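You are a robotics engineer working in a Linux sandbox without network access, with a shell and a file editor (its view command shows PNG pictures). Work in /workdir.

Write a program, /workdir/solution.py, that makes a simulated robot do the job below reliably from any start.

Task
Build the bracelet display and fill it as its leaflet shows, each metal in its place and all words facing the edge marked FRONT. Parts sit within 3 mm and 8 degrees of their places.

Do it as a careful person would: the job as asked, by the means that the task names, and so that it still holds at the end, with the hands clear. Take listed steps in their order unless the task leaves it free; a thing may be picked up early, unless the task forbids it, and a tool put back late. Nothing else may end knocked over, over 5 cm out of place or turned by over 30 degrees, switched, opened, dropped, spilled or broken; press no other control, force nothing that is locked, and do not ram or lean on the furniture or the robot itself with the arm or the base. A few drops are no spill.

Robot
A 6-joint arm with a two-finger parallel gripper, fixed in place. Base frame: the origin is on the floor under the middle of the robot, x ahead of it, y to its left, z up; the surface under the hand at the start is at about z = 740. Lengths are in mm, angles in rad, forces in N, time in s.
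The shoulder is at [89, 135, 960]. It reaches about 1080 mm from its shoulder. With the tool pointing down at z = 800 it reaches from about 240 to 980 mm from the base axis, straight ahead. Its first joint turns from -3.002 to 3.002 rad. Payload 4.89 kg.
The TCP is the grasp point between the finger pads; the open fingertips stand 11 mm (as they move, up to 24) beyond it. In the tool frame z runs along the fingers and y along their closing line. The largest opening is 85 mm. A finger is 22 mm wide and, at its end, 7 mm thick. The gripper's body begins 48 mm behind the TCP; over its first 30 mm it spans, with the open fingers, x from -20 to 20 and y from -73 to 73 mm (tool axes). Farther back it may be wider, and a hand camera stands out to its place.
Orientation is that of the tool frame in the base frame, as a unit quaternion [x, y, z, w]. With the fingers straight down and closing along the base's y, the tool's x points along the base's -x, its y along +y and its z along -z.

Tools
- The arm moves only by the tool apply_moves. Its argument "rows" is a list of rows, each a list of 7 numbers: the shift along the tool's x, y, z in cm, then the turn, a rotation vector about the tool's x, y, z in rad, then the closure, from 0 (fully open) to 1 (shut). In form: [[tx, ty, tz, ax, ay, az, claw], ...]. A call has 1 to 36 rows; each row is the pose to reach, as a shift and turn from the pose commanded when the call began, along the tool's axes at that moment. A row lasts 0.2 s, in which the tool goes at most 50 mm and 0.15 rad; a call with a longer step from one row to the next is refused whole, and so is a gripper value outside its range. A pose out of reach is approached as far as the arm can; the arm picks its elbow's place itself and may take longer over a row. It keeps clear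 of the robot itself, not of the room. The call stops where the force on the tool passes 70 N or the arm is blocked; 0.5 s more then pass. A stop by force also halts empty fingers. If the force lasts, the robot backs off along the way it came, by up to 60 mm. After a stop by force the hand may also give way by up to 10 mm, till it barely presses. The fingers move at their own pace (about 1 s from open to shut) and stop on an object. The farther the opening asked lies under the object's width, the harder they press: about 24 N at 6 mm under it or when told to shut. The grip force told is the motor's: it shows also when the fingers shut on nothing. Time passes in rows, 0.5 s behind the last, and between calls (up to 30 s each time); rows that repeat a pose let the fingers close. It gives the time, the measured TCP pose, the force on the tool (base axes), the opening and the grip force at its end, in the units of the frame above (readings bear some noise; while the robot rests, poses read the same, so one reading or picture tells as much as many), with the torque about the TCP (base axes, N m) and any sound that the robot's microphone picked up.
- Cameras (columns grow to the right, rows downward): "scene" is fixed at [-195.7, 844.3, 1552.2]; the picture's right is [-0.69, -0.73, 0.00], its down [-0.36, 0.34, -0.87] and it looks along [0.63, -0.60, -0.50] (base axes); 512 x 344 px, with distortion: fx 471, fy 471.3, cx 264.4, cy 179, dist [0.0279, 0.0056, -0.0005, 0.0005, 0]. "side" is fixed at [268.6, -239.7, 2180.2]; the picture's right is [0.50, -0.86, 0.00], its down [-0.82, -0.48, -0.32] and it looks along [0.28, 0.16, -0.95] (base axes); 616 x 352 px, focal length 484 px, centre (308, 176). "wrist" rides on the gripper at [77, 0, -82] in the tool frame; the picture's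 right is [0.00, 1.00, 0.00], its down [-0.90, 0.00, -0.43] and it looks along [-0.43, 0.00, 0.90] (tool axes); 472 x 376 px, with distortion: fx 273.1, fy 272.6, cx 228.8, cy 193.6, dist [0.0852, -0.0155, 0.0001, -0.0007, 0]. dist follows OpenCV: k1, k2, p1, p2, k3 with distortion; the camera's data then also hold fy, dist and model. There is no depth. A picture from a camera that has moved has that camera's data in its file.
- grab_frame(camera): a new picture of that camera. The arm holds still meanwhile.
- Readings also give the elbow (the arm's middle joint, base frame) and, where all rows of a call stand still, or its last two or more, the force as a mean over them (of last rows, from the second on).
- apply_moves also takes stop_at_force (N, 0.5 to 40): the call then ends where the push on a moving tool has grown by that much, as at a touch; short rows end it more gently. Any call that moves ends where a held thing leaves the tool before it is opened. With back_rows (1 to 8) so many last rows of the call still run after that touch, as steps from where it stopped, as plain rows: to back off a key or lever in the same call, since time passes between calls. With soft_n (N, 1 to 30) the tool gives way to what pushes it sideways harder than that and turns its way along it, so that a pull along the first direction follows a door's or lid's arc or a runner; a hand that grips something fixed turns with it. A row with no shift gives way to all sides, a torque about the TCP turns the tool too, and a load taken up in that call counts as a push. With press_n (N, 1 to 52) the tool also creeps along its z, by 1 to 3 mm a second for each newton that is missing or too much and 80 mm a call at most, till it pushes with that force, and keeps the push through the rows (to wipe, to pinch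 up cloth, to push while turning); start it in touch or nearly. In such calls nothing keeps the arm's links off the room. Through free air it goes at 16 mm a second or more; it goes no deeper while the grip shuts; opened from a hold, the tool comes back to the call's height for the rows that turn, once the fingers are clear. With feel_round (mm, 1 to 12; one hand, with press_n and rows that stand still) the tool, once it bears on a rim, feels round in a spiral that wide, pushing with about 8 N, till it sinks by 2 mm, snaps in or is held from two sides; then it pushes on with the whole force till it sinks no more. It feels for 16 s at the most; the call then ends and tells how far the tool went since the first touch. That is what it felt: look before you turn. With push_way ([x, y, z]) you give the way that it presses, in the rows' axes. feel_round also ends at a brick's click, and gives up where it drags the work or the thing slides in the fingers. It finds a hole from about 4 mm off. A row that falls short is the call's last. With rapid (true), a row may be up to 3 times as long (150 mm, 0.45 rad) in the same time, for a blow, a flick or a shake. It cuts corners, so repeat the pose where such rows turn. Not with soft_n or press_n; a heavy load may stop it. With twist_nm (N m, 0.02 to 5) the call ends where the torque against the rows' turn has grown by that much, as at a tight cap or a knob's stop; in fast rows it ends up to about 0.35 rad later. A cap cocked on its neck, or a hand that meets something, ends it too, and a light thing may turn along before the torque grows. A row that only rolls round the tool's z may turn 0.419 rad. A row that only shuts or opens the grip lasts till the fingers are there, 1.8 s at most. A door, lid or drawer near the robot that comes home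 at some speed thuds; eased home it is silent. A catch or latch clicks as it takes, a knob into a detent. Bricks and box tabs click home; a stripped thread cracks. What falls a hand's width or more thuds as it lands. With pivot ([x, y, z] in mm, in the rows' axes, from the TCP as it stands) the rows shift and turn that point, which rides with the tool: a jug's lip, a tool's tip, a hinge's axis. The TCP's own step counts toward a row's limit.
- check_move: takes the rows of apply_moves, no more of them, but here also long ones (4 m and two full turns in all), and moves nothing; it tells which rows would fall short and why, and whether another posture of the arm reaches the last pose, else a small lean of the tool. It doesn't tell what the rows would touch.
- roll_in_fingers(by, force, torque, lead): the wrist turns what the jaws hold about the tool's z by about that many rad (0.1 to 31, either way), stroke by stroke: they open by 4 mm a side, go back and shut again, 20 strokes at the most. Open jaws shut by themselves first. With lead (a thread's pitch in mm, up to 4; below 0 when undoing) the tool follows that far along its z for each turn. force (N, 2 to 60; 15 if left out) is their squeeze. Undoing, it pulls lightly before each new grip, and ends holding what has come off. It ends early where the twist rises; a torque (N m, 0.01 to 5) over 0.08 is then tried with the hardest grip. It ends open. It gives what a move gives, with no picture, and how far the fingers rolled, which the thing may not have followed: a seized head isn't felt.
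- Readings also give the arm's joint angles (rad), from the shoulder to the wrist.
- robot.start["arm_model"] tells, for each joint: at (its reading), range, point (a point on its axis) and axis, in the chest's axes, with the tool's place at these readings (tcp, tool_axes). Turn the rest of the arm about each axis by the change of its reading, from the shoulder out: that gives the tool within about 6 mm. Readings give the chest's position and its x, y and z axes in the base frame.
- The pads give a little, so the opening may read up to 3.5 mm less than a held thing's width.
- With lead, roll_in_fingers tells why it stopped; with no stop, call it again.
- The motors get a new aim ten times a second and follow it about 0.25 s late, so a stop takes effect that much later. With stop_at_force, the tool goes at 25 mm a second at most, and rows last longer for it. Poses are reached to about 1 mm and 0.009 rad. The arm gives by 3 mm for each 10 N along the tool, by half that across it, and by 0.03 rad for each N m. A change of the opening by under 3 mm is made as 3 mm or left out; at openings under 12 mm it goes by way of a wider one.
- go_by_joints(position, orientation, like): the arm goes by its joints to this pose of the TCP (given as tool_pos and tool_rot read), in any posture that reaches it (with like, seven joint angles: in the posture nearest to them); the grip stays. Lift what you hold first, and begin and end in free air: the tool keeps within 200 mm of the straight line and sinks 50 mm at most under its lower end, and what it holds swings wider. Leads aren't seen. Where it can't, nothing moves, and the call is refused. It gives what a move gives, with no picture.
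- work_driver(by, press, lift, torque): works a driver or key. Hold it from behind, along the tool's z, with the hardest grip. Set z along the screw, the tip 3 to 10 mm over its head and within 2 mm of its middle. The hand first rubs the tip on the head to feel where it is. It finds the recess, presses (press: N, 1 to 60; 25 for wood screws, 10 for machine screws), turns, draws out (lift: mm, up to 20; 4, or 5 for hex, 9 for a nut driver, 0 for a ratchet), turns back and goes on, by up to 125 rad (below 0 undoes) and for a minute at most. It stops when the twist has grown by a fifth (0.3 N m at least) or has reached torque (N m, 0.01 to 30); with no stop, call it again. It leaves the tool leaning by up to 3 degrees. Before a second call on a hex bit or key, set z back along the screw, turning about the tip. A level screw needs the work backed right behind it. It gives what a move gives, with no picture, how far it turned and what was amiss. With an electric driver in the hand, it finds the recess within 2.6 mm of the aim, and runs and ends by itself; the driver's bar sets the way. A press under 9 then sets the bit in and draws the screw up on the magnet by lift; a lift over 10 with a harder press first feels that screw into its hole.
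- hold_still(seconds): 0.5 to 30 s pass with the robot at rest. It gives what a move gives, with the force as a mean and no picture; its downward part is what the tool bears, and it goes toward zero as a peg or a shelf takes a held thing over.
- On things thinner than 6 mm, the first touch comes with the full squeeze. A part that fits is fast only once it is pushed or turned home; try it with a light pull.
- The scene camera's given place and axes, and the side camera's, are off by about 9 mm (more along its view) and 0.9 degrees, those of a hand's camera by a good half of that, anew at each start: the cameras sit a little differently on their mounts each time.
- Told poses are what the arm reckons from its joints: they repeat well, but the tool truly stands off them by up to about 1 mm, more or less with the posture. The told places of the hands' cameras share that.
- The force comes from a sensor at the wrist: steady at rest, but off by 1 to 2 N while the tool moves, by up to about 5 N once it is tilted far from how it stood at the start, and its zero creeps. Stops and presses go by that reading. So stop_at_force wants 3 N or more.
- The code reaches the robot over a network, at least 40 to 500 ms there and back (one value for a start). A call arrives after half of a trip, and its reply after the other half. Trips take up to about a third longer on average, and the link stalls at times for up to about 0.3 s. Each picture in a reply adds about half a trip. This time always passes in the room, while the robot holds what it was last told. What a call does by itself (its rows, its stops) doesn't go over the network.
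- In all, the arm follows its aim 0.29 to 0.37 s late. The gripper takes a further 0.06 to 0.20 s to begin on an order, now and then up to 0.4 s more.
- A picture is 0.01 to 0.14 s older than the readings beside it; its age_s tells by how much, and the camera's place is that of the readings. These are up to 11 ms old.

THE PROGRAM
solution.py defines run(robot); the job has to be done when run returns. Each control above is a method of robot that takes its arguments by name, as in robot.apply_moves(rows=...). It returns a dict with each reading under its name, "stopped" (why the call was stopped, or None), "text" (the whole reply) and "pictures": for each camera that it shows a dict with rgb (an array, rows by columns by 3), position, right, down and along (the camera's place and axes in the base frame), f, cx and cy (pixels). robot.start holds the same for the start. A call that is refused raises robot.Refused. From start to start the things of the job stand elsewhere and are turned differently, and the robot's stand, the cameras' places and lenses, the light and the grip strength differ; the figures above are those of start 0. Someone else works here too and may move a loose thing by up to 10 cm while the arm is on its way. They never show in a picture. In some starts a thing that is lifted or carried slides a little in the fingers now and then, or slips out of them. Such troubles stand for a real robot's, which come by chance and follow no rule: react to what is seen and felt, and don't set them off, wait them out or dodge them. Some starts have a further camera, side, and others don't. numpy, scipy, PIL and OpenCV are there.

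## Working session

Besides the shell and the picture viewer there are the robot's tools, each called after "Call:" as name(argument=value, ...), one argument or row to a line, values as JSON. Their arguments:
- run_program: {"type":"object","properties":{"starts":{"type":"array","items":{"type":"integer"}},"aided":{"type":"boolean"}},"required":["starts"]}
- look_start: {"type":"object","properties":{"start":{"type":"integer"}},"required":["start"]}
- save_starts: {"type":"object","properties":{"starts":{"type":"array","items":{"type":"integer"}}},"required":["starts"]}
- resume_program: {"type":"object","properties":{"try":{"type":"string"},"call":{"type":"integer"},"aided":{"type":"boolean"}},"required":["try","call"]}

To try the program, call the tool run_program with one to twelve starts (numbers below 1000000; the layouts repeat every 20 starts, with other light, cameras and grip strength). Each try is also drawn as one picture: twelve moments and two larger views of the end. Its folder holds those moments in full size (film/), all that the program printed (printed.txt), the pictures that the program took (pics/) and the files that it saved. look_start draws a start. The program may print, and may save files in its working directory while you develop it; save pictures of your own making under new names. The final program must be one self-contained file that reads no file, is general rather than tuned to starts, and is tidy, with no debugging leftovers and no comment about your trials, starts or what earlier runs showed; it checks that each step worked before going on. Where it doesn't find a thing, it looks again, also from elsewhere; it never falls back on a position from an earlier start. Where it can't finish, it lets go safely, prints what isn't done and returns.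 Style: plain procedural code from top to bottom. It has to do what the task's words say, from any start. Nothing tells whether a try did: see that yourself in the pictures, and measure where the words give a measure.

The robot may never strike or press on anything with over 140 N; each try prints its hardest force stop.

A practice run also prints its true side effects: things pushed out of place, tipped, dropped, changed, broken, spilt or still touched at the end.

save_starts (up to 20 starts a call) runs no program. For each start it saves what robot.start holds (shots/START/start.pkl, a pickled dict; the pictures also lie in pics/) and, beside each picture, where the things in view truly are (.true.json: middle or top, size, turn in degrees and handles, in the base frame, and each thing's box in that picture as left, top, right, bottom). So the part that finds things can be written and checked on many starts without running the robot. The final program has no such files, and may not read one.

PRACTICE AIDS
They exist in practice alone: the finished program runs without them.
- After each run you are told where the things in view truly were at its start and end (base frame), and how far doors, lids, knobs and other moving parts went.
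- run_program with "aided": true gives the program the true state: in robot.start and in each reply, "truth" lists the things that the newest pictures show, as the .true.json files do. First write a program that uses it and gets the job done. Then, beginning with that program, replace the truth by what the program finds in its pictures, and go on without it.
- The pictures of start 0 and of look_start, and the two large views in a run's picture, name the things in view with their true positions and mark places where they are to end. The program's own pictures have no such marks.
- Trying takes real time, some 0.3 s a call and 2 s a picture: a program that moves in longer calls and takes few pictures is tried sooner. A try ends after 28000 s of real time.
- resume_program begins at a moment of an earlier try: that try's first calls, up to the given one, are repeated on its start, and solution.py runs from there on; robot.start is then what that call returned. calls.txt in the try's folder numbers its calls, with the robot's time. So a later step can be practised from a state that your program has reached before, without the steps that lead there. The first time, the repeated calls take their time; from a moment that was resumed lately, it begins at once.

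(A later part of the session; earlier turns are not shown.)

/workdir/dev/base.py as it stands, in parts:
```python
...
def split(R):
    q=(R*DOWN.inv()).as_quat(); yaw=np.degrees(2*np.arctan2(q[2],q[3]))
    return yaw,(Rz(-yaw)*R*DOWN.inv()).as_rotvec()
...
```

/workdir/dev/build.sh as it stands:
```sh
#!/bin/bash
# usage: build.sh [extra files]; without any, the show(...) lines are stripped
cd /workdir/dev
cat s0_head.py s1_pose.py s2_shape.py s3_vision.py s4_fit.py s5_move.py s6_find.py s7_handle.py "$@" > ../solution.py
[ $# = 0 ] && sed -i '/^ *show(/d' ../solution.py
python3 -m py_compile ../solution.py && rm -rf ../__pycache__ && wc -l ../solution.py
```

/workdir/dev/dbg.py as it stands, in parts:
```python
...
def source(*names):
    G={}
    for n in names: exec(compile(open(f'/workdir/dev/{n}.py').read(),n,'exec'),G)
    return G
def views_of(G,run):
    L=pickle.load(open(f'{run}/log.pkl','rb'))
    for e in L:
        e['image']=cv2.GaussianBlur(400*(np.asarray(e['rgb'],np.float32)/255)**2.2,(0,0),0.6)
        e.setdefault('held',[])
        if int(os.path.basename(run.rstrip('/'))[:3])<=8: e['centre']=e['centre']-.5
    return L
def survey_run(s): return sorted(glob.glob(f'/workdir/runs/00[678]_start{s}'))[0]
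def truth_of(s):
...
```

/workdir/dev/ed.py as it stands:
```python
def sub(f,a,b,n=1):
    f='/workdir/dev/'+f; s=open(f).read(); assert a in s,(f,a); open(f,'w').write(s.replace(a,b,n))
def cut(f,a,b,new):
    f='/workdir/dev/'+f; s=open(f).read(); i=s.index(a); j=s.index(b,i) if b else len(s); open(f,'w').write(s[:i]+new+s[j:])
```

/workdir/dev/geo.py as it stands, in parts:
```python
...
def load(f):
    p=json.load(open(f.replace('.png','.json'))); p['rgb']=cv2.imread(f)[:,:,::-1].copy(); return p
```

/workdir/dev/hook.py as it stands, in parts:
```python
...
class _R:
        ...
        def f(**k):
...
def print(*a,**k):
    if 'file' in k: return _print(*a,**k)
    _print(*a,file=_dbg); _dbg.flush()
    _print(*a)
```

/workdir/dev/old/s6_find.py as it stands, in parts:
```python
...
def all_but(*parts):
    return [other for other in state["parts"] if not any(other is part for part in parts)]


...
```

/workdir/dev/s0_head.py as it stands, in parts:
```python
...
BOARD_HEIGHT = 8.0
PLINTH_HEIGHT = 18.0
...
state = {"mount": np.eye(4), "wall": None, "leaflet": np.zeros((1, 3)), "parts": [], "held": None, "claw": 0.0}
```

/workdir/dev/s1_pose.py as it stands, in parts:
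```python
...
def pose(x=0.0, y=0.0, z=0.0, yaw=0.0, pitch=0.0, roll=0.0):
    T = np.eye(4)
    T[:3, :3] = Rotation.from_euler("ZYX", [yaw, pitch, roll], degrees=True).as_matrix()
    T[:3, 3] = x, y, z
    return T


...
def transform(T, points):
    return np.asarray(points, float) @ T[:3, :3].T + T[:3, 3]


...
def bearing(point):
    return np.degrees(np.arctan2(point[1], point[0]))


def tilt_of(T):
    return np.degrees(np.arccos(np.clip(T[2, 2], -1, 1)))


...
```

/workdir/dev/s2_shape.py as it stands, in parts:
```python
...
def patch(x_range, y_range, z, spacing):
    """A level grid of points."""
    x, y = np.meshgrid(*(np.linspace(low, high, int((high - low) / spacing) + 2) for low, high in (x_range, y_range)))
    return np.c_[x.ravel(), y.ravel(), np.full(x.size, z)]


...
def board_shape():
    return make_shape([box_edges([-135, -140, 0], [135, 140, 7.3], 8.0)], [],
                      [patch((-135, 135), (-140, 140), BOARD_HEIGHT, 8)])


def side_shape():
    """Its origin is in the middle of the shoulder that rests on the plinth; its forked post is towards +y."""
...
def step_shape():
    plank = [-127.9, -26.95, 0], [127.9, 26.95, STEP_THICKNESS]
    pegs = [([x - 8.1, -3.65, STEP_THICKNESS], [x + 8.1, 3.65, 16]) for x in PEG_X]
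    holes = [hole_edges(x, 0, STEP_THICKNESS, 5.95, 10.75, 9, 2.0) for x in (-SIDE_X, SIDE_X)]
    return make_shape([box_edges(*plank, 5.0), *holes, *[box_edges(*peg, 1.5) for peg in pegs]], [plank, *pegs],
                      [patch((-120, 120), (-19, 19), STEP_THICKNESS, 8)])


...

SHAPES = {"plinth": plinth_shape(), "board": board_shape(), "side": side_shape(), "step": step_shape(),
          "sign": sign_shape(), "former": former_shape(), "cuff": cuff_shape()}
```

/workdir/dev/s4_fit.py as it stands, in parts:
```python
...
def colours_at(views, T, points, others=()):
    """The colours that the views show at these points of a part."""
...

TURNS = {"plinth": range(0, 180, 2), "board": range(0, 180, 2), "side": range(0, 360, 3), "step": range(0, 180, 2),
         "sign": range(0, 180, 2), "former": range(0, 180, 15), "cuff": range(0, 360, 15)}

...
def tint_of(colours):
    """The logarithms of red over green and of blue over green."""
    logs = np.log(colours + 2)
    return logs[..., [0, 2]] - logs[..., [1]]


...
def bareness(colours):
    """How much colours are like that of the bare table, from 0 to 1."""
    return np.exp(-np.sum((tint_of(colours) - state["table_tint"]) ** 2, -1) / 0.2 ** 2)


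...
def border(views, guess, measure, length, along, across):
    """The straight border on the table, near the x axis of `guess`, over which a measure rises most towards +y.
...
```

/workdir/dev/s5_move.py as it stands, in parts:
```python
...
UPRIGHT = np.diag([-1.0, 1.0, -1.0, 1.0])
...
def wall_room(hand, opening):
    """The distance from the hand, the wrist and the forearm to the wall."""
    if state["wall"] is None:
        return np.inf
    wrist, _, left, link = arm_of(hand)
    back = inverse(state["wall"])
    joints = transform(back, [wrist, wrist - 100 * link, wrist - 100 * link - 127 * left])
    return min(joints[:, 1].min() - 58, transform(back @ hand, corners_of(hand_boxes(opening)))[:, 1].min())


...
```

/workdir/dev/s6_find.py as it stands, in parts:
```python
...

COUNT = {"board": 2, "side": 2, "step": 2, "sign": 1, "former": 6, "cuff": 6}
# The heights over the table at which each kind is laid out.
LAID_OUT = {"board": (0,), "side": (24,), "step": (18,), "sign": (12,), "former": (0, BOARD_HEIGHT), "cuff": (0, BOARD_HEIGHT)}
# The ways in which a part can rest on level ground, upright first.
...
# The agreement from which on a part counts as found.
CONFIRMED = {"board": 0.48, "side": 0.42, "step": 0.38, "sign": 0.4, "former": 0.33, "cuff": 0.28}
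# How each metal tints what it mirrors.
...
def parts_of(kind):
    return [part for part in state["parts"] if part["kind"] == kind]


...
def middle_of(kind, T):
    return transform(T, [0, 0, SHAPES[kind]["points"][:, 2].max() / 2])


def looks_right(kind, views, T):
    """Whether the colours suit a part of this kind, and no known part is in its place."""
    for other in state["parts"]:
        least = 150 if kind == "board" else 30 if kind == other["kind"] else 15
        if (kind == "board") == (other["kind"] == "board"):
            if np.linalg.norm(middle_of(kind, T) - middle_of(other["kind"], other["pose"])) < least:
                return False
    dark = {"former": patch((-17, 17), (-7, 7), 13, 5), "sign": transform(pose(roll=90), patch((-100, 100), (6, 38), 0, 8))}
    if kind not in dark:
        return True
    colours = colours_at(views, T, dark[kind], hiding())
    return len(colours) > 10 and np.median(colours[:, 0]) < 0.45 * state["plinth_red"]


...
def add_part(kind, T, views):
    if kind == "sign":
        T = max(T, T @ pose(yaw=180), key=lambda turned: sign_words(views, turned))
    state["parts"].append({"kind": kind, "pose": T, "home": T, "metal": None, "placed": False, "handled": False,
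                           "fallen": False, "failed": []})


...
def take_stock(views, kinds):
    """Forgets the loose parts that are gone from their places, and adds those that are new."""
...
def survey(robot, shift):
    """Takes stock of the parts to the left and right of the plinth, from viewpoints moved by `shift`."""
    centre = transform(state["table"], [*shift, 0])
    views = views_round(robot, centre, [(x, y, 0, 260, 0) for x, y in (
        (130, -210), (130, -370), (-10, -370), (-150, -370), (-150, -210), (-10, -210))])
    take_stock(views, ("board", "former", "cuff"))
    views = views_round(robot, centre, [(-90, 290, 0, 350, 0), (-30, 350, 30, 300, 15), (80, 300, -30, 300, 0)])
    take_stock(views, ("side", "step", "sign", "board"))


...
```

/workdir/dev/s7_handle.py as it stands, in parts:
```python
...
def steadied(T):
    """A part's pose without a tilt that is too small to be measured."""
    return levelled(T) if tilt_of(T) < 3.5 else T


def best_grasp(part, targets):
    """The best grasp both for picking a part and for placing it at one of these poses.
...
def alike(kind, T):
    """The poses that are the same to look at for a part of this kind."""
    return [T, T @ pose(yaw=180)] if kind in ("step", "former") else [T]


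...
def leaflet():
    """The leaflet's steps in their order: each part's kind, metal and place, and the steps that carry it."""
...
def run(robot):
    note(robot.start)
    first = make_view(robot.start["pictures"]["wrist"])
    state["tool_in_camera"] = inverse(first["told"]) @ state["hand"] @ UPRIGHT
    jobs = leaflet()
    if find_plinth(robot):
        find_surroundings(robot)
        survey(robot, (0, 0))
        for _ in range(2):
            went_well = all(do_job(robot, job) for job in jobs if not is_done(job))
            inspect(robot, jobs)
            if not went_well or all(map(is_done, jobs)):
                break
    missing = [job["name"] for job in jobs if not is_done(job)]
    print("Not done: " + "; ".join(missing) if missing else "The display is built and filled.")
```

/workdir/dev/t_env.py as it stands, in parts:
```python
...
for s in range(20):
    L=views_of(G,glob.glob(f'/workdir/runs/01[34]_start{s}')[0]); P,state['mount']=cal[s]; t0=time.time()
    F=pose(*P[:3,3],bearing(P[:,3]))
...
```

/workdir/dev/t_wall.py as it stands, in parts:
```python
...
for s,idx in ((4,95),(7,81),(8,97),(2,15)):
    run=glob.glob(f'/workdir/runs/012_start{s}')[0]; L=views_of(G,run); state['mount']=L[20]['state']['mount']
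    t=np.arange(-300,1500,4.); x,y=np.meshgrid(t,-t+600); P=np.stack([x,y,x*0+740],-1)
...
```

```bash
cd /workdir/dev && cat > t_stock.py <<'EOF'
# replays the survey of old runs (views 7-9 tray, 10-15 small parts): t_stock.py runs...
from dbg import *
import time,re
G=source('s0_head','s1_pose','s2_shape','s3_vision','s4_fit','s5_move','s6_find','s7_handle'); globals().update({k:v for k,v in G.items() if not k.startswith('__')})
out=[]
G['show']=lambda n,T=None,r=None: out.append((n,T))
cal=pickle.load(open('cal.pkl','rb'))
for run in sum((sorted(glob.glob('/workdir/runs/'+r)) for r in sys.argv[1:]),[]):
    L=views_of(G,run); s=int(run.split('start')[1])%20; st=L[7]['state']; t0=time.time()
    P=st['parts'][0]['pose']; state.update(parts=[],mount=st['mount'],held=None,opening=85); add_part('plinth',P,[]); state['parts'][0]['placed']=True; out.clear()
    state["plinth_red"] = np.median(colours_at(L[:7], P, patch((-90, 90), (-70, 70), PLINTH_HEIGHT, 20))[:, 0])
    M=views_of(G,glob.glob(f'/workdir/runs/01[34]_start{s}')[0]); F=state['table']=pose(*P[:3,3],bearing(P[:,3]))
    state['table_tint']=np.median(tint_of(colours_at(M[:7],F,patch((-220,-150),(-120,120),0,10))),0)
    state['wall']=border(M[8:9],F@pose(y=-570),bareness,400,80,180)[1]
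    state['leaflet']=transform(border(M[7:9],F@pose(220,yaw=-90),brightness,410,130,110)[1]@pose(roll=59), patch((-220, 220), (0, 330), 0, 12))
    take_stock(L[10:16],('board','former','cuff')); take_stock(L[7:10],('side','step','sign','board'))
    print(run[-12:],' '.join(n[6:] for n,T in out if n.startswith('found')),round(time.time()-t0))
    print(out[-1][0])
    J=leaflet(); o=[]; t0=time.time()
    for k in ('side','step','sign','former','cuff'):
        j=[x for x in J if x['kind']==k][0]
        for p in parts_of(k):
            g=best_grasp(p,alike(k,P@j['place'])); o.append(f"{k[:2]} m{g['merit']:.0f} r{g['room']:.0f} l{tilt_of(steadied(p['pose'])@g['hand']):.0f}/{tilt_of(g['hand']):.0f}")
    print('  ',' | '.join(o),round(time.time()-t0,1))
    for line in open(run+'/trace.txt'):
        if 'passed' in line or 'blocked' in line: print('   ',line[:200]); break
EOF
python3 t_stock.py '012_start[34789]'; grep -h "stopped" ../runs/012_start4/trace.txt | grep -v "lower" | cut -c1-260 | head -4
```

```text
s/012_start3 board 0.71 board 0.52 former 0.78 former 0.78 former 0.77 former 0.76 former 0.75 former 0.73 cuff 0.65 cuff 0.53 cuff 0.49 cuff 0.48 cuff 0.48 cuff 0.45 side 0.69 side 0.60 step 0.55 step 0.53 sign 0.61 45
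  metals br[ 0.41 -0.81] al[-0.02  0.01] br[ 0.5  -1.11] co[ 1.01 -0.49] al[0.01 0.02] co[ 1.04 -0.51]
   si m5 r7 l0/0 | si m5 r7 l0/0 | st m5 r6 l0/0 | st m5 r8 l0/0 | si m5 r6 l0/0 | fo m4 r4 l0/0 | fo m5 r11 l0/0 | fo m5 r11 l0/0 | fo m5 r11 l0/0 | fo m5 r11 l0/0 | fo m5 r31 l0/0 | cu m2 r10 l0/0 | cu m5 r13 l0/0 | cu m5 r13 l0/0 | cu m5 r14 l0/0 | cu m5 r13 l0/0 | cu m5 r11 l0/0 0.5
s/012_start4 board 0.65 board 0.49 former 0.84 former 0.82 former 0.81 former 0.81 former 0.80 former 0.67 cuff 0.81 cuff 0.80 cuff 0.60 cuff 0.56 cuff 0.54 cuff 0.52 side 0.65 side 0.55 step 0.64 step 0.62 sign 0.69 45
  metals br[ 0.39 -0.56] al[-0.06  0.01] br[ 0.53 -0.95] co[ 1.   -0.37] al[-0.01  0.01] co[ 0.95 -0.25]
   si m5 r6 l0/0 | si m5 r6 l0/0 | st m5 r7 l0/0 | st m5 r7 l0/0 | si m5 r6 l0/0 | fo m5 r11 l0/0 | fo m5 r22 l0/0 | fo m5 r20 l0/0 | fo m5 r25 l0/0 | fo m5 r30 l0/0 | fo m3 r15 l2/8 | cu m5 r13 l0/0 | cu m5 r13 l0/0 | cu m5 r14 l0/0 | cu m5 r14 l0/0 | cu m5 r13 l0/0 | cu m5 r12 l0/0 0.4
    372 move<<genexpr><travel 4  634.1 [773.8, 209.9, 811.7] [0.6, 0.2, -0.1] [-0.04, 0.08, 0.04] 47.5 0.1 {'stopped': 'stopped in row 4: the arm was blocked; the commanded pose is now the measured one', 
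s/012_start7 board 0.58 board 0.56 former 0.79 former 0.77 former 0.75 former 0.64 former 0.59 former 0.55 cuff 0.58 cuff 0.57 cuff 0.40 cuff 0.40 cuff 0.40 cuff 0.38 side 0.55 side 0.52 step 0.48 step 0.47 sign 0.53 46
  metals co[ 0.86 -0.38] br[ 0.44 -0.71] al[ 0.   -0.02] al[-0.02 -0.  ] br[ 0.46 -1.14] co[ 1.   -0.51]
   si m5 r6 l0/0 | si m5 r6 l0/0 | st m5 r7 l0/0 | st m5 r7 l0/0 | si m5 r6 l0/0 | fo m5 r15 l0/0 | fo m5 r30 l0/0 | fo m5 r30 l0/0 | fo m4 r27 l12/0 | fo m1 r15 l10/15 | fo m4 r23 l8/0 | cu m2 r8 l0/0 | cu m5 r13 l0/0 | cu m5 r13 l0/0 | cu m2 r7 l0/0 | cu m5 r14 l0/0 | cu m5 r13 l0/0 0.7
    304 move<<genexpr><travel 30  519.2 [831.5, 257.1, 875.1] [0.3, -0.2, -0.1] [0.07, 0.0, -0.01] 47.6 0.1 {'stopped': 'stopped in row 27: the arm was blocked; the commanded pose is now the measured one'
s/012_start8 board 0.60 board 0.55 former 0.82 former 0.82 former 0.82 former 0.81 former 0.79 former 0.74 cuff 0.68 cuff 0.68 cuff 0.55 cuff 0.53 cuff 0.52 cuff 0.47 side 0.66 side 0.58 step 0.59 step 0.53 sign 0.63 46
  metals al[-0.07  0.02] br[ 0.39 -1.06] br[ 0.52 -1.21] co[ 1.06 -0.5 ] co[ 1.   -0.48] al[ 0.06 -0.08]
   si m5 r6 l0/0 | si m5 r6 l0/0 | st m5 r6 l0/0 | st m5 r8 l0/0 | si m5 r6 l0/0 | fo m5 r28 l0/0 | fo m5 r31 l0/0 | fo m5 r6 l0/0 | fo m5 r28 l0/0 | fo m5 r25 l0/0 | fo m1 r13 l12/15 | cu m5 r15 l0/0 | cu m5 r13 l0/0 | cu m5 r14 l0/0 | cu m5 r16 l0/0 | cu m5 r14 l0/0 | cu m5 r10 l0/0 0.4
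    389 move<<genexpr><travel 15  810.6 [856.3, 223.4, 917.7] [-0.5, -0.1, 0.2] [0.02, -0.06, -0.04] 47.5 0.1 {'stopped': 'stopped in row 14: the arm was blocked (forearm on something outside); the comman
s/012_start9 board 0.63 former 0.82 former 0.81 former 0.81 former 0.78 former 0.78 former 0.63 cuff 0.72 cuff 0.70 cuff 0.53 cuff 0.51 cuff 0.50 cuff 0.48 side 0.62 side 0.56 step 0.57 step 0.52 sign 0.72 board 0.80 44
  metals co[ 0.89 -0.39] al[-0.05  0.04] br[ 0.53 -1.17] al[-0.01  0.03] br[ 0.48 -0.91] co[ 1.06 -0.5 ]
   si m5 r7 l0/0 | si m5 r7 l0/0 | st m5 r8 l0/0 | st m5 r6 l0/0 | si m5 r6 l0/0 | fo m5 r27 l0/0 | fo m5 r11 l0/0 | fo m5 r15 l0/0 | fo m5 r30 l0/0 | fo m5 r11 l0/0 | fo m-3 r14 l10/23 | cu m5 r13 l0/0 | cu m5 r13 l0/0 | cu m5 r13 l0/0 | cu m5 r13 l0/0 | cu m5 r13 l0/0 | cu m5 r13 l0/0 0.4
372 move<<genexpr><travel 4  634.1 [773.8, 209.9, 811.7] [0.6, 0.2, -0.1] [-0.04, 0.08, 0.04] 47.5 0.1 {'stopped': 'stopped in row 4: the arm was blocked; the commanded pose is now the measured one', 'stops so far': 1, 'stopped in row 4': 'the arm was blocked;
374 move<settle<pick 4  636.0 [783.4, 204.2, 806.3] [0.1, 0.5, -0.4] [-0.08, 0.02, 0.02] 47.5 0.0 {'stopped': 'stopped in row 4: the arm was blocked (forearm on something outside); the commanded pose is now the measured one', 'stops so far': 2, 'stopped in row
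375 creep<pick<do_job 15 {'stop_at_force': 5} 638.8 [779.3, 214.1, 802.2] [0.2, 0.6, 0.3] [-0.11, 0.02, 0.02] 47.5 0.1 {'stopped': 'stopped in row 7: the arm was blocked (forearm on something outside); the commanded pose is now the measured one', 'hardest pres
376 move<pick<do_job 6  641.2 [779.9, 215.0, 801.5] [0.2, 0.1, 0.0] [-0.04, 0.01, 0.01] 47.5 0.2 {'stopped': 'stopped in row 5: the arm was blocked (forearm on something outside); the commanded pose is now the measured one', 'hardest press of base, trunk or ar
```

```bash
cd /workdir/dev && python3 - <<'EOF'
from ed import *
sub('s2_shape.py','''"board": board_shape(), "side": side_shape(), "step": step_shape(),
          "sign"''','''"board": board_shape(), "tray": board_shape(), "side": side_shape(),
          "step": step_shape(), "sign"''')
sub('s4_fit.py','''"board": range(0, 180, 2), "side": range(0, 360, 3), "step": range(0, 180, 2),
         "sign": range(0, 180, 2), "former"''','''"board": range(0, 180, 2), "tray": range(0, 180, 2), "side": range(0, 360, 3),
         "step": range(0, 180, 2), "sign": range(0, 180, 2), "former"''')
sub('s6_find.py','COUNT = {"board": 2,','COUNT = {"board": 1, "tray": 1,')
sub('s6_find.py','''LAID_OUT = {"board": (0,), "side": (24,), "step": (18,), "sign": (12,), "former": (0, BOARD_HEIGHT), "cuff": (0, BOARD_HEIGHT)}''','''LAID_OUT = {"board": (0,), "tray": (0,), "side": (24,), "step": (18,), "sign": (12,),
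            "former": (0, BOARD_HEIGHT), "cuff": (0, BOARD_HEIGHT)}''')
sub('s6_find.py','{"board": 0.48,','{"board": 0.45, "tray": 0.45,')
cut('s6_find.py','    for other in state["parts"]:\n        least','    dark =','''    for other in all_but(*parts_of("board"), *parts_of("tray")):
        distance = np.linalg.norm(middle_of(kind, T) - middle_of(other["kind"], other["pose"]))
        if distance < (30 if kind == other["kind"] else 15) and kind not in ("board", "tray"):
            return False
''')
sub('s6_find.py','("side", "step", "sign", "board")','("tray", "side", "step", "sign")')
sub('t_stock.py',"('side','step','sign','board')","('tray','side','step','sign')")
EOF
cat > t_w2.py <<'EOF'
from dbg import *
G=source('s0_head','s1_pose','s2_shape','s3_vision','s4_fit','s5_move'); globals().update({k:v for k,v in G.items() if not k.startswith('__')})
cal=pickle.load(open('cal.pkl','rb'))
for s,n in ((4,372),(7,304),(8,389)):
    L=views_of(G,f'/workdir/runs/012_start{s}'); P,state['mount']=cal[s]
    M=views_of(G,glob.glob(f'/workdir/runs/01[34]_start{s}')[0]); F=pose(*P[:3,3],bearing(P[:,3]))
    state['table_tint']=np.median(tint_of(colours_at(M[:7],F,patch((-220,-150),(-120,120),0,10))),0)
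    state['wall']=border(M[8:9],F@pose(y=-570),bareness,400,80,180)[1]
    print(s,[(e['n'],round(wall_room(e['tool']@UPRIGHT,47)),round(tilt_of(e['tool']@UPRIGHT))) for e in L if n-25<e['n']<n+14],'min before',round(min(wall_room(e['tool']@UPRIGHT,47) for e in L if e['n']<n)))
EOF
python3 t_w2.py; ./build.sh hook.py
```

```text
4 [(348, 503, 1), (352, 532, 1), (357, 171, 0), (359, 210, 0), (362, 107, 0), (364, 236, 10), (366, 121, 0), (369, 6, 11), (371, 51, 12), (373, 5, 12), (380, 11, 0), (382, 136, 10), (384, 1, 0)] min before 6
7 [(285, 315, 2), (288, 278, 2), (291, 339, 2), (299, 315, 2), (301, 276, 2), (305, 0, 10), (307, 51, 11), (309, 10, 13), (316, 8, 0)] min before 83
8 [(366, 344, 1), (368, 406, 1), (384, 382, 1), (386, 346, 1), (390, 11, 12), (392, 2, 12), (394, 12, 12), (400, 5, 0), (402, 135, 10)] min before 70
1496 ../solution.py
```

```bash
cd /workdir/dev && sed -i 's/joints\[:, 1\].min() - 58/joints[:, 1].min() - 68/' s5_move.py && ./build.sh hook.py && cat > rep.py <<'EOF'
# rep.py runs : short report of the debug logs
import sys,glob,re
for run in sum((sorted(glob.glob('/workdir/runs/'+r),key=lambda x:(x[:17],int(x.split('start')[1]))) for r in sys.argv[1:]),[]):
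    L=open(run+'/dbg.txt').read().splitlines(); o=[]; job=''; seen={}
    for l in L:
        t=l.split('] ',1)[-1].strip(); i=l.split(']')[0][1:] if l.startswith('[') else ''
        n=[float(x) for x in re.findall(r'-?\d+\.\d+',t)]
        if t.startswith('=='):
            job=re.sub(r' -?\d.*','',t[3:]).replace(' of the','').replace(' on the','').replace(' step','').replace(' former',' f'); seen[job]=seen.get(job,0)+1
        elif t.startswith(('missed','hunt','The ','Not done','placed False')) and 'built' not in t: o.append(f'{i} {job}: {t[:110]}')
        elif t.startswith('down') and (n[-4]>2.5 or 'None' in t or n[-4]<-3.5): o.append(f'{i} {job}: {t[:80]}')
        elif t.startswith('hold') and (max(map(abs,n[-6:-3]))>2 or max(map(abs,n[-3:]))>3.5 or n[0]<.3): o.append(f'{i} {job}: {t}')
        elif t.startswith('final') and 'False' in t: o.append(f'{i} {t}')
        elif t.startswith('display') and (n[0]<.35 or max(map(abs,n[1:3]))>2): o.append(f'{i} {job}: {t}')
    F=[[float(x) for x in re.findall(r'-?\d+\.\d+',l)] for l in L if ' final ' in l]
    print(run[14:],L[-2][:30],L[-1],'| finals',len(F),'max mm %.1f deg %.1f'%(max([sum(x*x for x in f[:3])**.5 for f in F]+[0]),max([max(map(abs,f[3:])) for f in F]+[0])),'| retries',{k:v for k,v in seen.items() if v>1})
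    for x in o[:int(__import__('os').environ.get('N',14))]: print('    ',x)
EOF
```

```text
1496 ../solution.py
```

Call:
run_program(
  starts=[2,4,7,9],
  aided=true,
)

```text
start 2: the program ran to its end; ended at 707 s after 293 calls; force stops 0; side effects: none; picture: runs/015_start2/film.png
truly, at the start (base frame, mm): display plinth middle [680.0, -121.0, 749.0], turned 82.0 degrees; stepped side middle [761.0, 217.0, 815.0], turned -2.0 degrees; cuff former middle [715.0, -335.0, 761.0], turned -90.0 degrees; aluminium wide cuff middle [470.0, -321.0, 747.0], turned -10.0 degrees; stepped side middle [803.0, 216.0, 815.0], turned -2.0 degrees; cuff former middle [715.0, -425.0, 761.0], turned -90.0 degrees; brass wide cuff middle [558.0, -512.0, 755.0], turned -44.0 degrees; cuff former middle [715.0, -515.0, 761.0], turned -90.0 degrees; cuff former middle [785.0, -515.0, 761.0], turned -90.0 degrees; display step middle [649.0, 220.0, 766.0], turned -92.0 degrees; cuff former middle [816.0, -339.0, 761.0], turned 91.0 degrees; copper wide cuff middle [643.0, -515.0, 755.0], turned -90.0 degrees; display step middle [569.0, 223.0, 766.0], turned -92.0 degrees; cuff former middle [818.0, -435.0, 761.0], turned 23.0 degrees; aluminium wide cuff middle [621.0, -323.0, 755.0], turned -80.0 degrees; brass wide cuff middle [643.0, -425.0, 755.0], turned -90.0 degrees
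truly, at the end (base frame, mm): display plinth middle [680.0, -121.0, 749.0], turned 82.0 degrees; stepped side middle [687.0, -162.0, 771.0], turned -82.0 degrees; cuff former middle [715.0, -335.0, 761.0], turned -90.0 degrees; aluminium wide cuff middle [470.0, -321.0, 747.0], turned -10.0 degrees; stepped side middle [700.0, -240.0, 766.0], turned 98.0 degrees; cuff former middle [715.0, -425.0, 761.0], turned -90.0 degrees; brass wide cuff middle [558.0, -513.0, 755.0], turned -43.0 degrees; cuff former middle [715.0, -515.0, 761.0], turned -90.0 degrees; cuff former middle [785.0, -515.0, 761.0], turned -90.0 degrees; display step middle [649.0, 220.0, 766.0], turned -92.0 degrees; cuff former middle [816.0, -339.0, 761.0], turned 91.0 degrees; copper wide cuff middle [643.0, -515.0, 755.0], turned -90.0 degrees; display step middle [569.0, 223.0, 766.0], turned -92.0 degrees; cuff former middle [818.0, -435.0, 761.0], turned 23.0 degrees; aluminium wide cuff middle [621.0, -324.0, 755.0], turned -80.0 degrees; brass wide cuff middle [643.0, -425.0, 755.0], turned -90.0 degrees
The side slipped out of the fingers.
Not done: left side; right side; lower step; upper step; left former of the lower step; middle former of the lower step; right former of the lower step; left former of the upper step; middle former of the upper step; right former of the upper step; aluminium cuff on the left former of the lower step; aluminium cuff on the middle former of the upper step; brass cuff on the middle former of the lower step; brass cuff on the right former of the upper step; copper cuff on the right former of the lower step; copper cuff on the left former of the upper step; sign
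cpu 245

start 4: the program ran to its end; ended at 1543 s after 895 calls; force stops 0; side effects: none; picture: runs/015_start4/film.png
truly, at the start (base frame, mm): display plinth middle [422.0, 489.0, 749.0], turned -43.0 degrees; stepped side middle [282.0, 796.0, 815.0], turned 48.0 degrees; cuff former middle [665.0, 353.0, 761.0], turned -75.0 degrees; aluminium wide cuff middle [433.0, 256.0, 747.0], turned 96.0 degrees; stepped side middle [310.0, 828.0, 815.0], turned 48.0 degrees; cuff former middle [752.0, 264.0, 761.0], turned 171.0 degrees; brass wide cuff middle [539.0, 142.0, 747.0], turned -74.0 degrees; cuff former middle [798.0, 198.0, 758.0], turned -50.0 degrees; cuff former middle [828.0, 314.0, 761.0], turned 76.0 degrees; display step middle [207.0, 713.0, 766.0], turned -42.0 degrees; cuff former middle [686.0, 424.0, 761.0], turned -45.0 degrees; copper wide cuff middle [713.0, 196.0, 755.0], turned -45.0 degrees; display step middle [154.0, 654.0, 766.0], turned -42.0 degrees; cuff former middle [750.0, 360.0, 761.0], turned -45.0 degrees; aluminium wide cuff middle [586.0, 324.0, 755.0], turned -45.0 degrees; brass wide cuff middle [620.0, 236.0, 755.0], turned -145.0 degrees
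truly, at the end (base frame, mm): display plinth middle [422.0, 489.0, 749.0], turned -43.0 degrees; stepped side middle [340.0, 566.0, 809.0], turned -43.0 degrees; cuff former middle [387.0, 552.0, 842.0], turned -44.0 degrees; aluminium wide cuff middle [332.0, 492.0, 800.0], turned -43.0 degrees; stepped side middle [505.0, 413.0, 809.0], turned -43.0 degrees; cuff former middle [383.0, 448.0, 806.0], turned 137.0 degrees; brass wide cuff middle [486.0, 458.0, 836.0], turned -43.0 degrees; cuff former middle [487.0, 459.0, 842.0], turned 137.0 degrees; cuff former middle [433.0, 401.0, 806.0], turned -42.0 degrees; display step middle [437.0, 506.0, 828.0], turned 137.0 degrees; cuff former middle [438.0, 506.0, 842.0], turned 137.0 degrees; copper wide cuff middle [432.0, 399.0, 800.0], turned -44.0 degrees; display step middle [383.0, 447.0, 792.0], turned 137.0 degrees; cuff former middle [333.0, 493.0, 806.0], turned -43.0 degrees; aluminium wide cuff middle [436.0, 504.0, 836.0], turned -43.0 degrees; brass wide cuff middle [382.0, 446.0, 800.0], turned -44.0 degrees
The display is built and filled.
cpu 182

start 7: the program ran to its end; ended at 1972 s after 1213 calls; force stops 0; side effects: none; picture: runs/015_start7/film.png
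truly, at the start (base frame, mm): display plinth middle [441.0, 469.0, 749.0], turned -44.0 degrees; stepped side middle [282.0, 790.0, 815.0], turned 44.0 degrees; cuff former middle [636.0, 375.0, 761.0], turned -45.0 degrees; aluminium wide cuff middle [464.0, 177.0, 747.0], turned 15.0 degrees; stepped side middle [312.0, 819.0, 815.0], turned 44.0 degrees; cuff former middle [700.0, 311.0, 761.0], turned -45.0 degrees; brass wide cuff middle [391.0, 256.0, 747.0], turned 22.0 degrees; cuff former middle [810.0, 213.0, 758.0], turned 93.0 degrees; cuff former middle [859.0, 315.0, 759.0], turned 86.0 degrees; display step middle [202.0, 712.0, 766.0], turned -46.0 degrees; cuff former middle [662.0, 483.0, 758.0], turned -79.0 degrees; copper wide cuff middle [713.0, 197.0, 755.0], turned -45.0 degrees; display step middle [144.0, 656.0, 766.0], turned -46.0 degrees; cuff former middle [783.0, 356.0, 761.0], turned -59.0 degrees; aluminium wide cuff middle [541.0, 280.0, 755.0], turned 176.0 degrees; brass wide cuff middle [649.0, 260.0, 755.0], turned -45.0 degrees
truly, at the end (base frame, mm): display plinth middle [441.0, 469.0, 749.0], turned -44.0 degrees; stepped side middle [359.0, 547.0, 809.0], turned -44.0 degrees; cuff former middle [451.0, 381.0, 806.0], turned 136.0 degrees; aluminium wide cuff middle [455.0, 483.0, 837.0], turned -43.0 degrees; stepped side middle [524.0, 390.0, 810.0], turned -44.0 degrees; cuff former middle [402.0, 428.0, 806.0], turned 136.0 degrees; brass wide cuff middle [505.0, 437.0, 837.0], turned -42.0 degrees; cuff former middle [506.0, 438.0, 842.0], turned 136.0 degrees; cuff former middle [408.0, 532.0, 842.0], turned -44.0 degrees; display step middle [402.0, 428.0, 793.0], turned 136.0 degrees; cuff former middle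 [457.0, 485.0, 842.0], turned 136.0 degrees; copper wide cuff middle [450.0, 380.0, 801.0], turned -47.0 degrees; display step middle [457.0, 485.0, 829.0], turned 136.0 degrees; cuff former middle [353.0, 475.0, 806.0], turned 136.0 degrees; aluminium wide cuff middle [351.0, 474.0, 801.0], turned -42.0 degrees; brass wide cuff middle [401.0, 427.0, 801.0], turned -44.0 degrees
Not done: sign
cpu 159

start 9: the program ran to its end; ended at 779 s after 462 calls; force stops 0; side effects: none; picture: runs/015_start9/film.png
truly, at the start (base frame, mm): display plinth middle [522.0, 498.0, 749.0], turned -52.0 degrees; stepped side middle [354.0, 796.0, 815.0], turned 53.0 degrees; cuff former middle [707.0, 375.0, 761.0], turned -45.0 degrees; aluminium wide cuff middle [583.0, 145.0, 747.0], turned -103.0 degrees; stepped side middle [380.0, 829.0, 815.0], turned 53.0 degrees; cuff former middle [771.0, 311.0, 761.0], turned -45.0 degrees; brass wide cuff middle [670.0, 211.0, 755.0], turned -45.0 degrees; cuff former middle [849.0, 232.0, 761.0], turned -112.0 degrees; cuff former middle [943.0, 305.0, 758.0], turned 132.0 degrees; display step middle [286.0, 707.0, 766.0], turned -37.0 degrees; cuff former middle [757.0, 424.0, 761.0], turned -45.0 degrees; copper wide cuff middle [783.0, 196.0, 755.0], turned -45.0 degrees; display step middle [238.0, 643.0, 766.0], turned -37.0 degrees; cuff former middle [855.0, 354.0, 761.0], turned -105.0 degrees; aluminium wide cuff middle [656.0, 324.0, 755.0], turned -45.0 degrees; brass wide cuff middle [720.0, 260.0, 755.0], turned -45.0 degrees
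truly, at the end (base frame, mm): display plinth middle [522.0, 498.0, 749.0], turned -52.0 degrees; stepped side middle [452.0, 587.0, 809.0], turned -52.0 degrees; cuff former middle [707.0, 375.0, 761.0], turned -45.0 degrees; stepped side middle [592.0, 409.0, 809.0], turned -52.0 degrees; cuff former middle [771.0, 311.0, 761.0], turned -45.0 degrees; brass wide cuff middle [670.0, 211.0, 755.0], turned -45.0 degrees; cuff former middle [849.0, 232.0, 761.0], turned -112.0 degrees; cuff former middle [943.0, 305.0, 758.0], turned 132.0 degrees; display step middle [477.0, 462.0, 792.0], turned 128.0 degrees; cuff former middle [757.0, 424.0, 761.0], turned -45.0 degrees; copper wide cuff middle [783.0, 196.0, 755.0], turned -45.0 degrees; display step middle [540.0, 512.0, 828.0], turned 128.0 degrees; cuff former middle [855.0, 354.0, 761.0], turned -105.0 degrees; aluminium wide cuff middle [656.0, 324.0, 755.0], turned -45.0 degrees; brass wide cuff middle [720.0, 260.0, 755.0], turned -45.0 degrees; copper wide cuff middle [487.0, 286.0, 747.0], turned -105.0 degrees
The step slipped out of the fingers.
Not done: upper step; left former of the lower step; middle former of the lower step; right former of the lower step; left former of the upper step; middle former of the upper step; right former of the upper step; aluminium cuff on the left former of the lower step; aluminium cuff on the middle former of the upper step; brass cuff on the middle former of the lower step; brass cuff on the right former of the upper step; copper cuff on the right former of the lower step; copper cuff on the left former of the upper step; sign
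cpu 152
```

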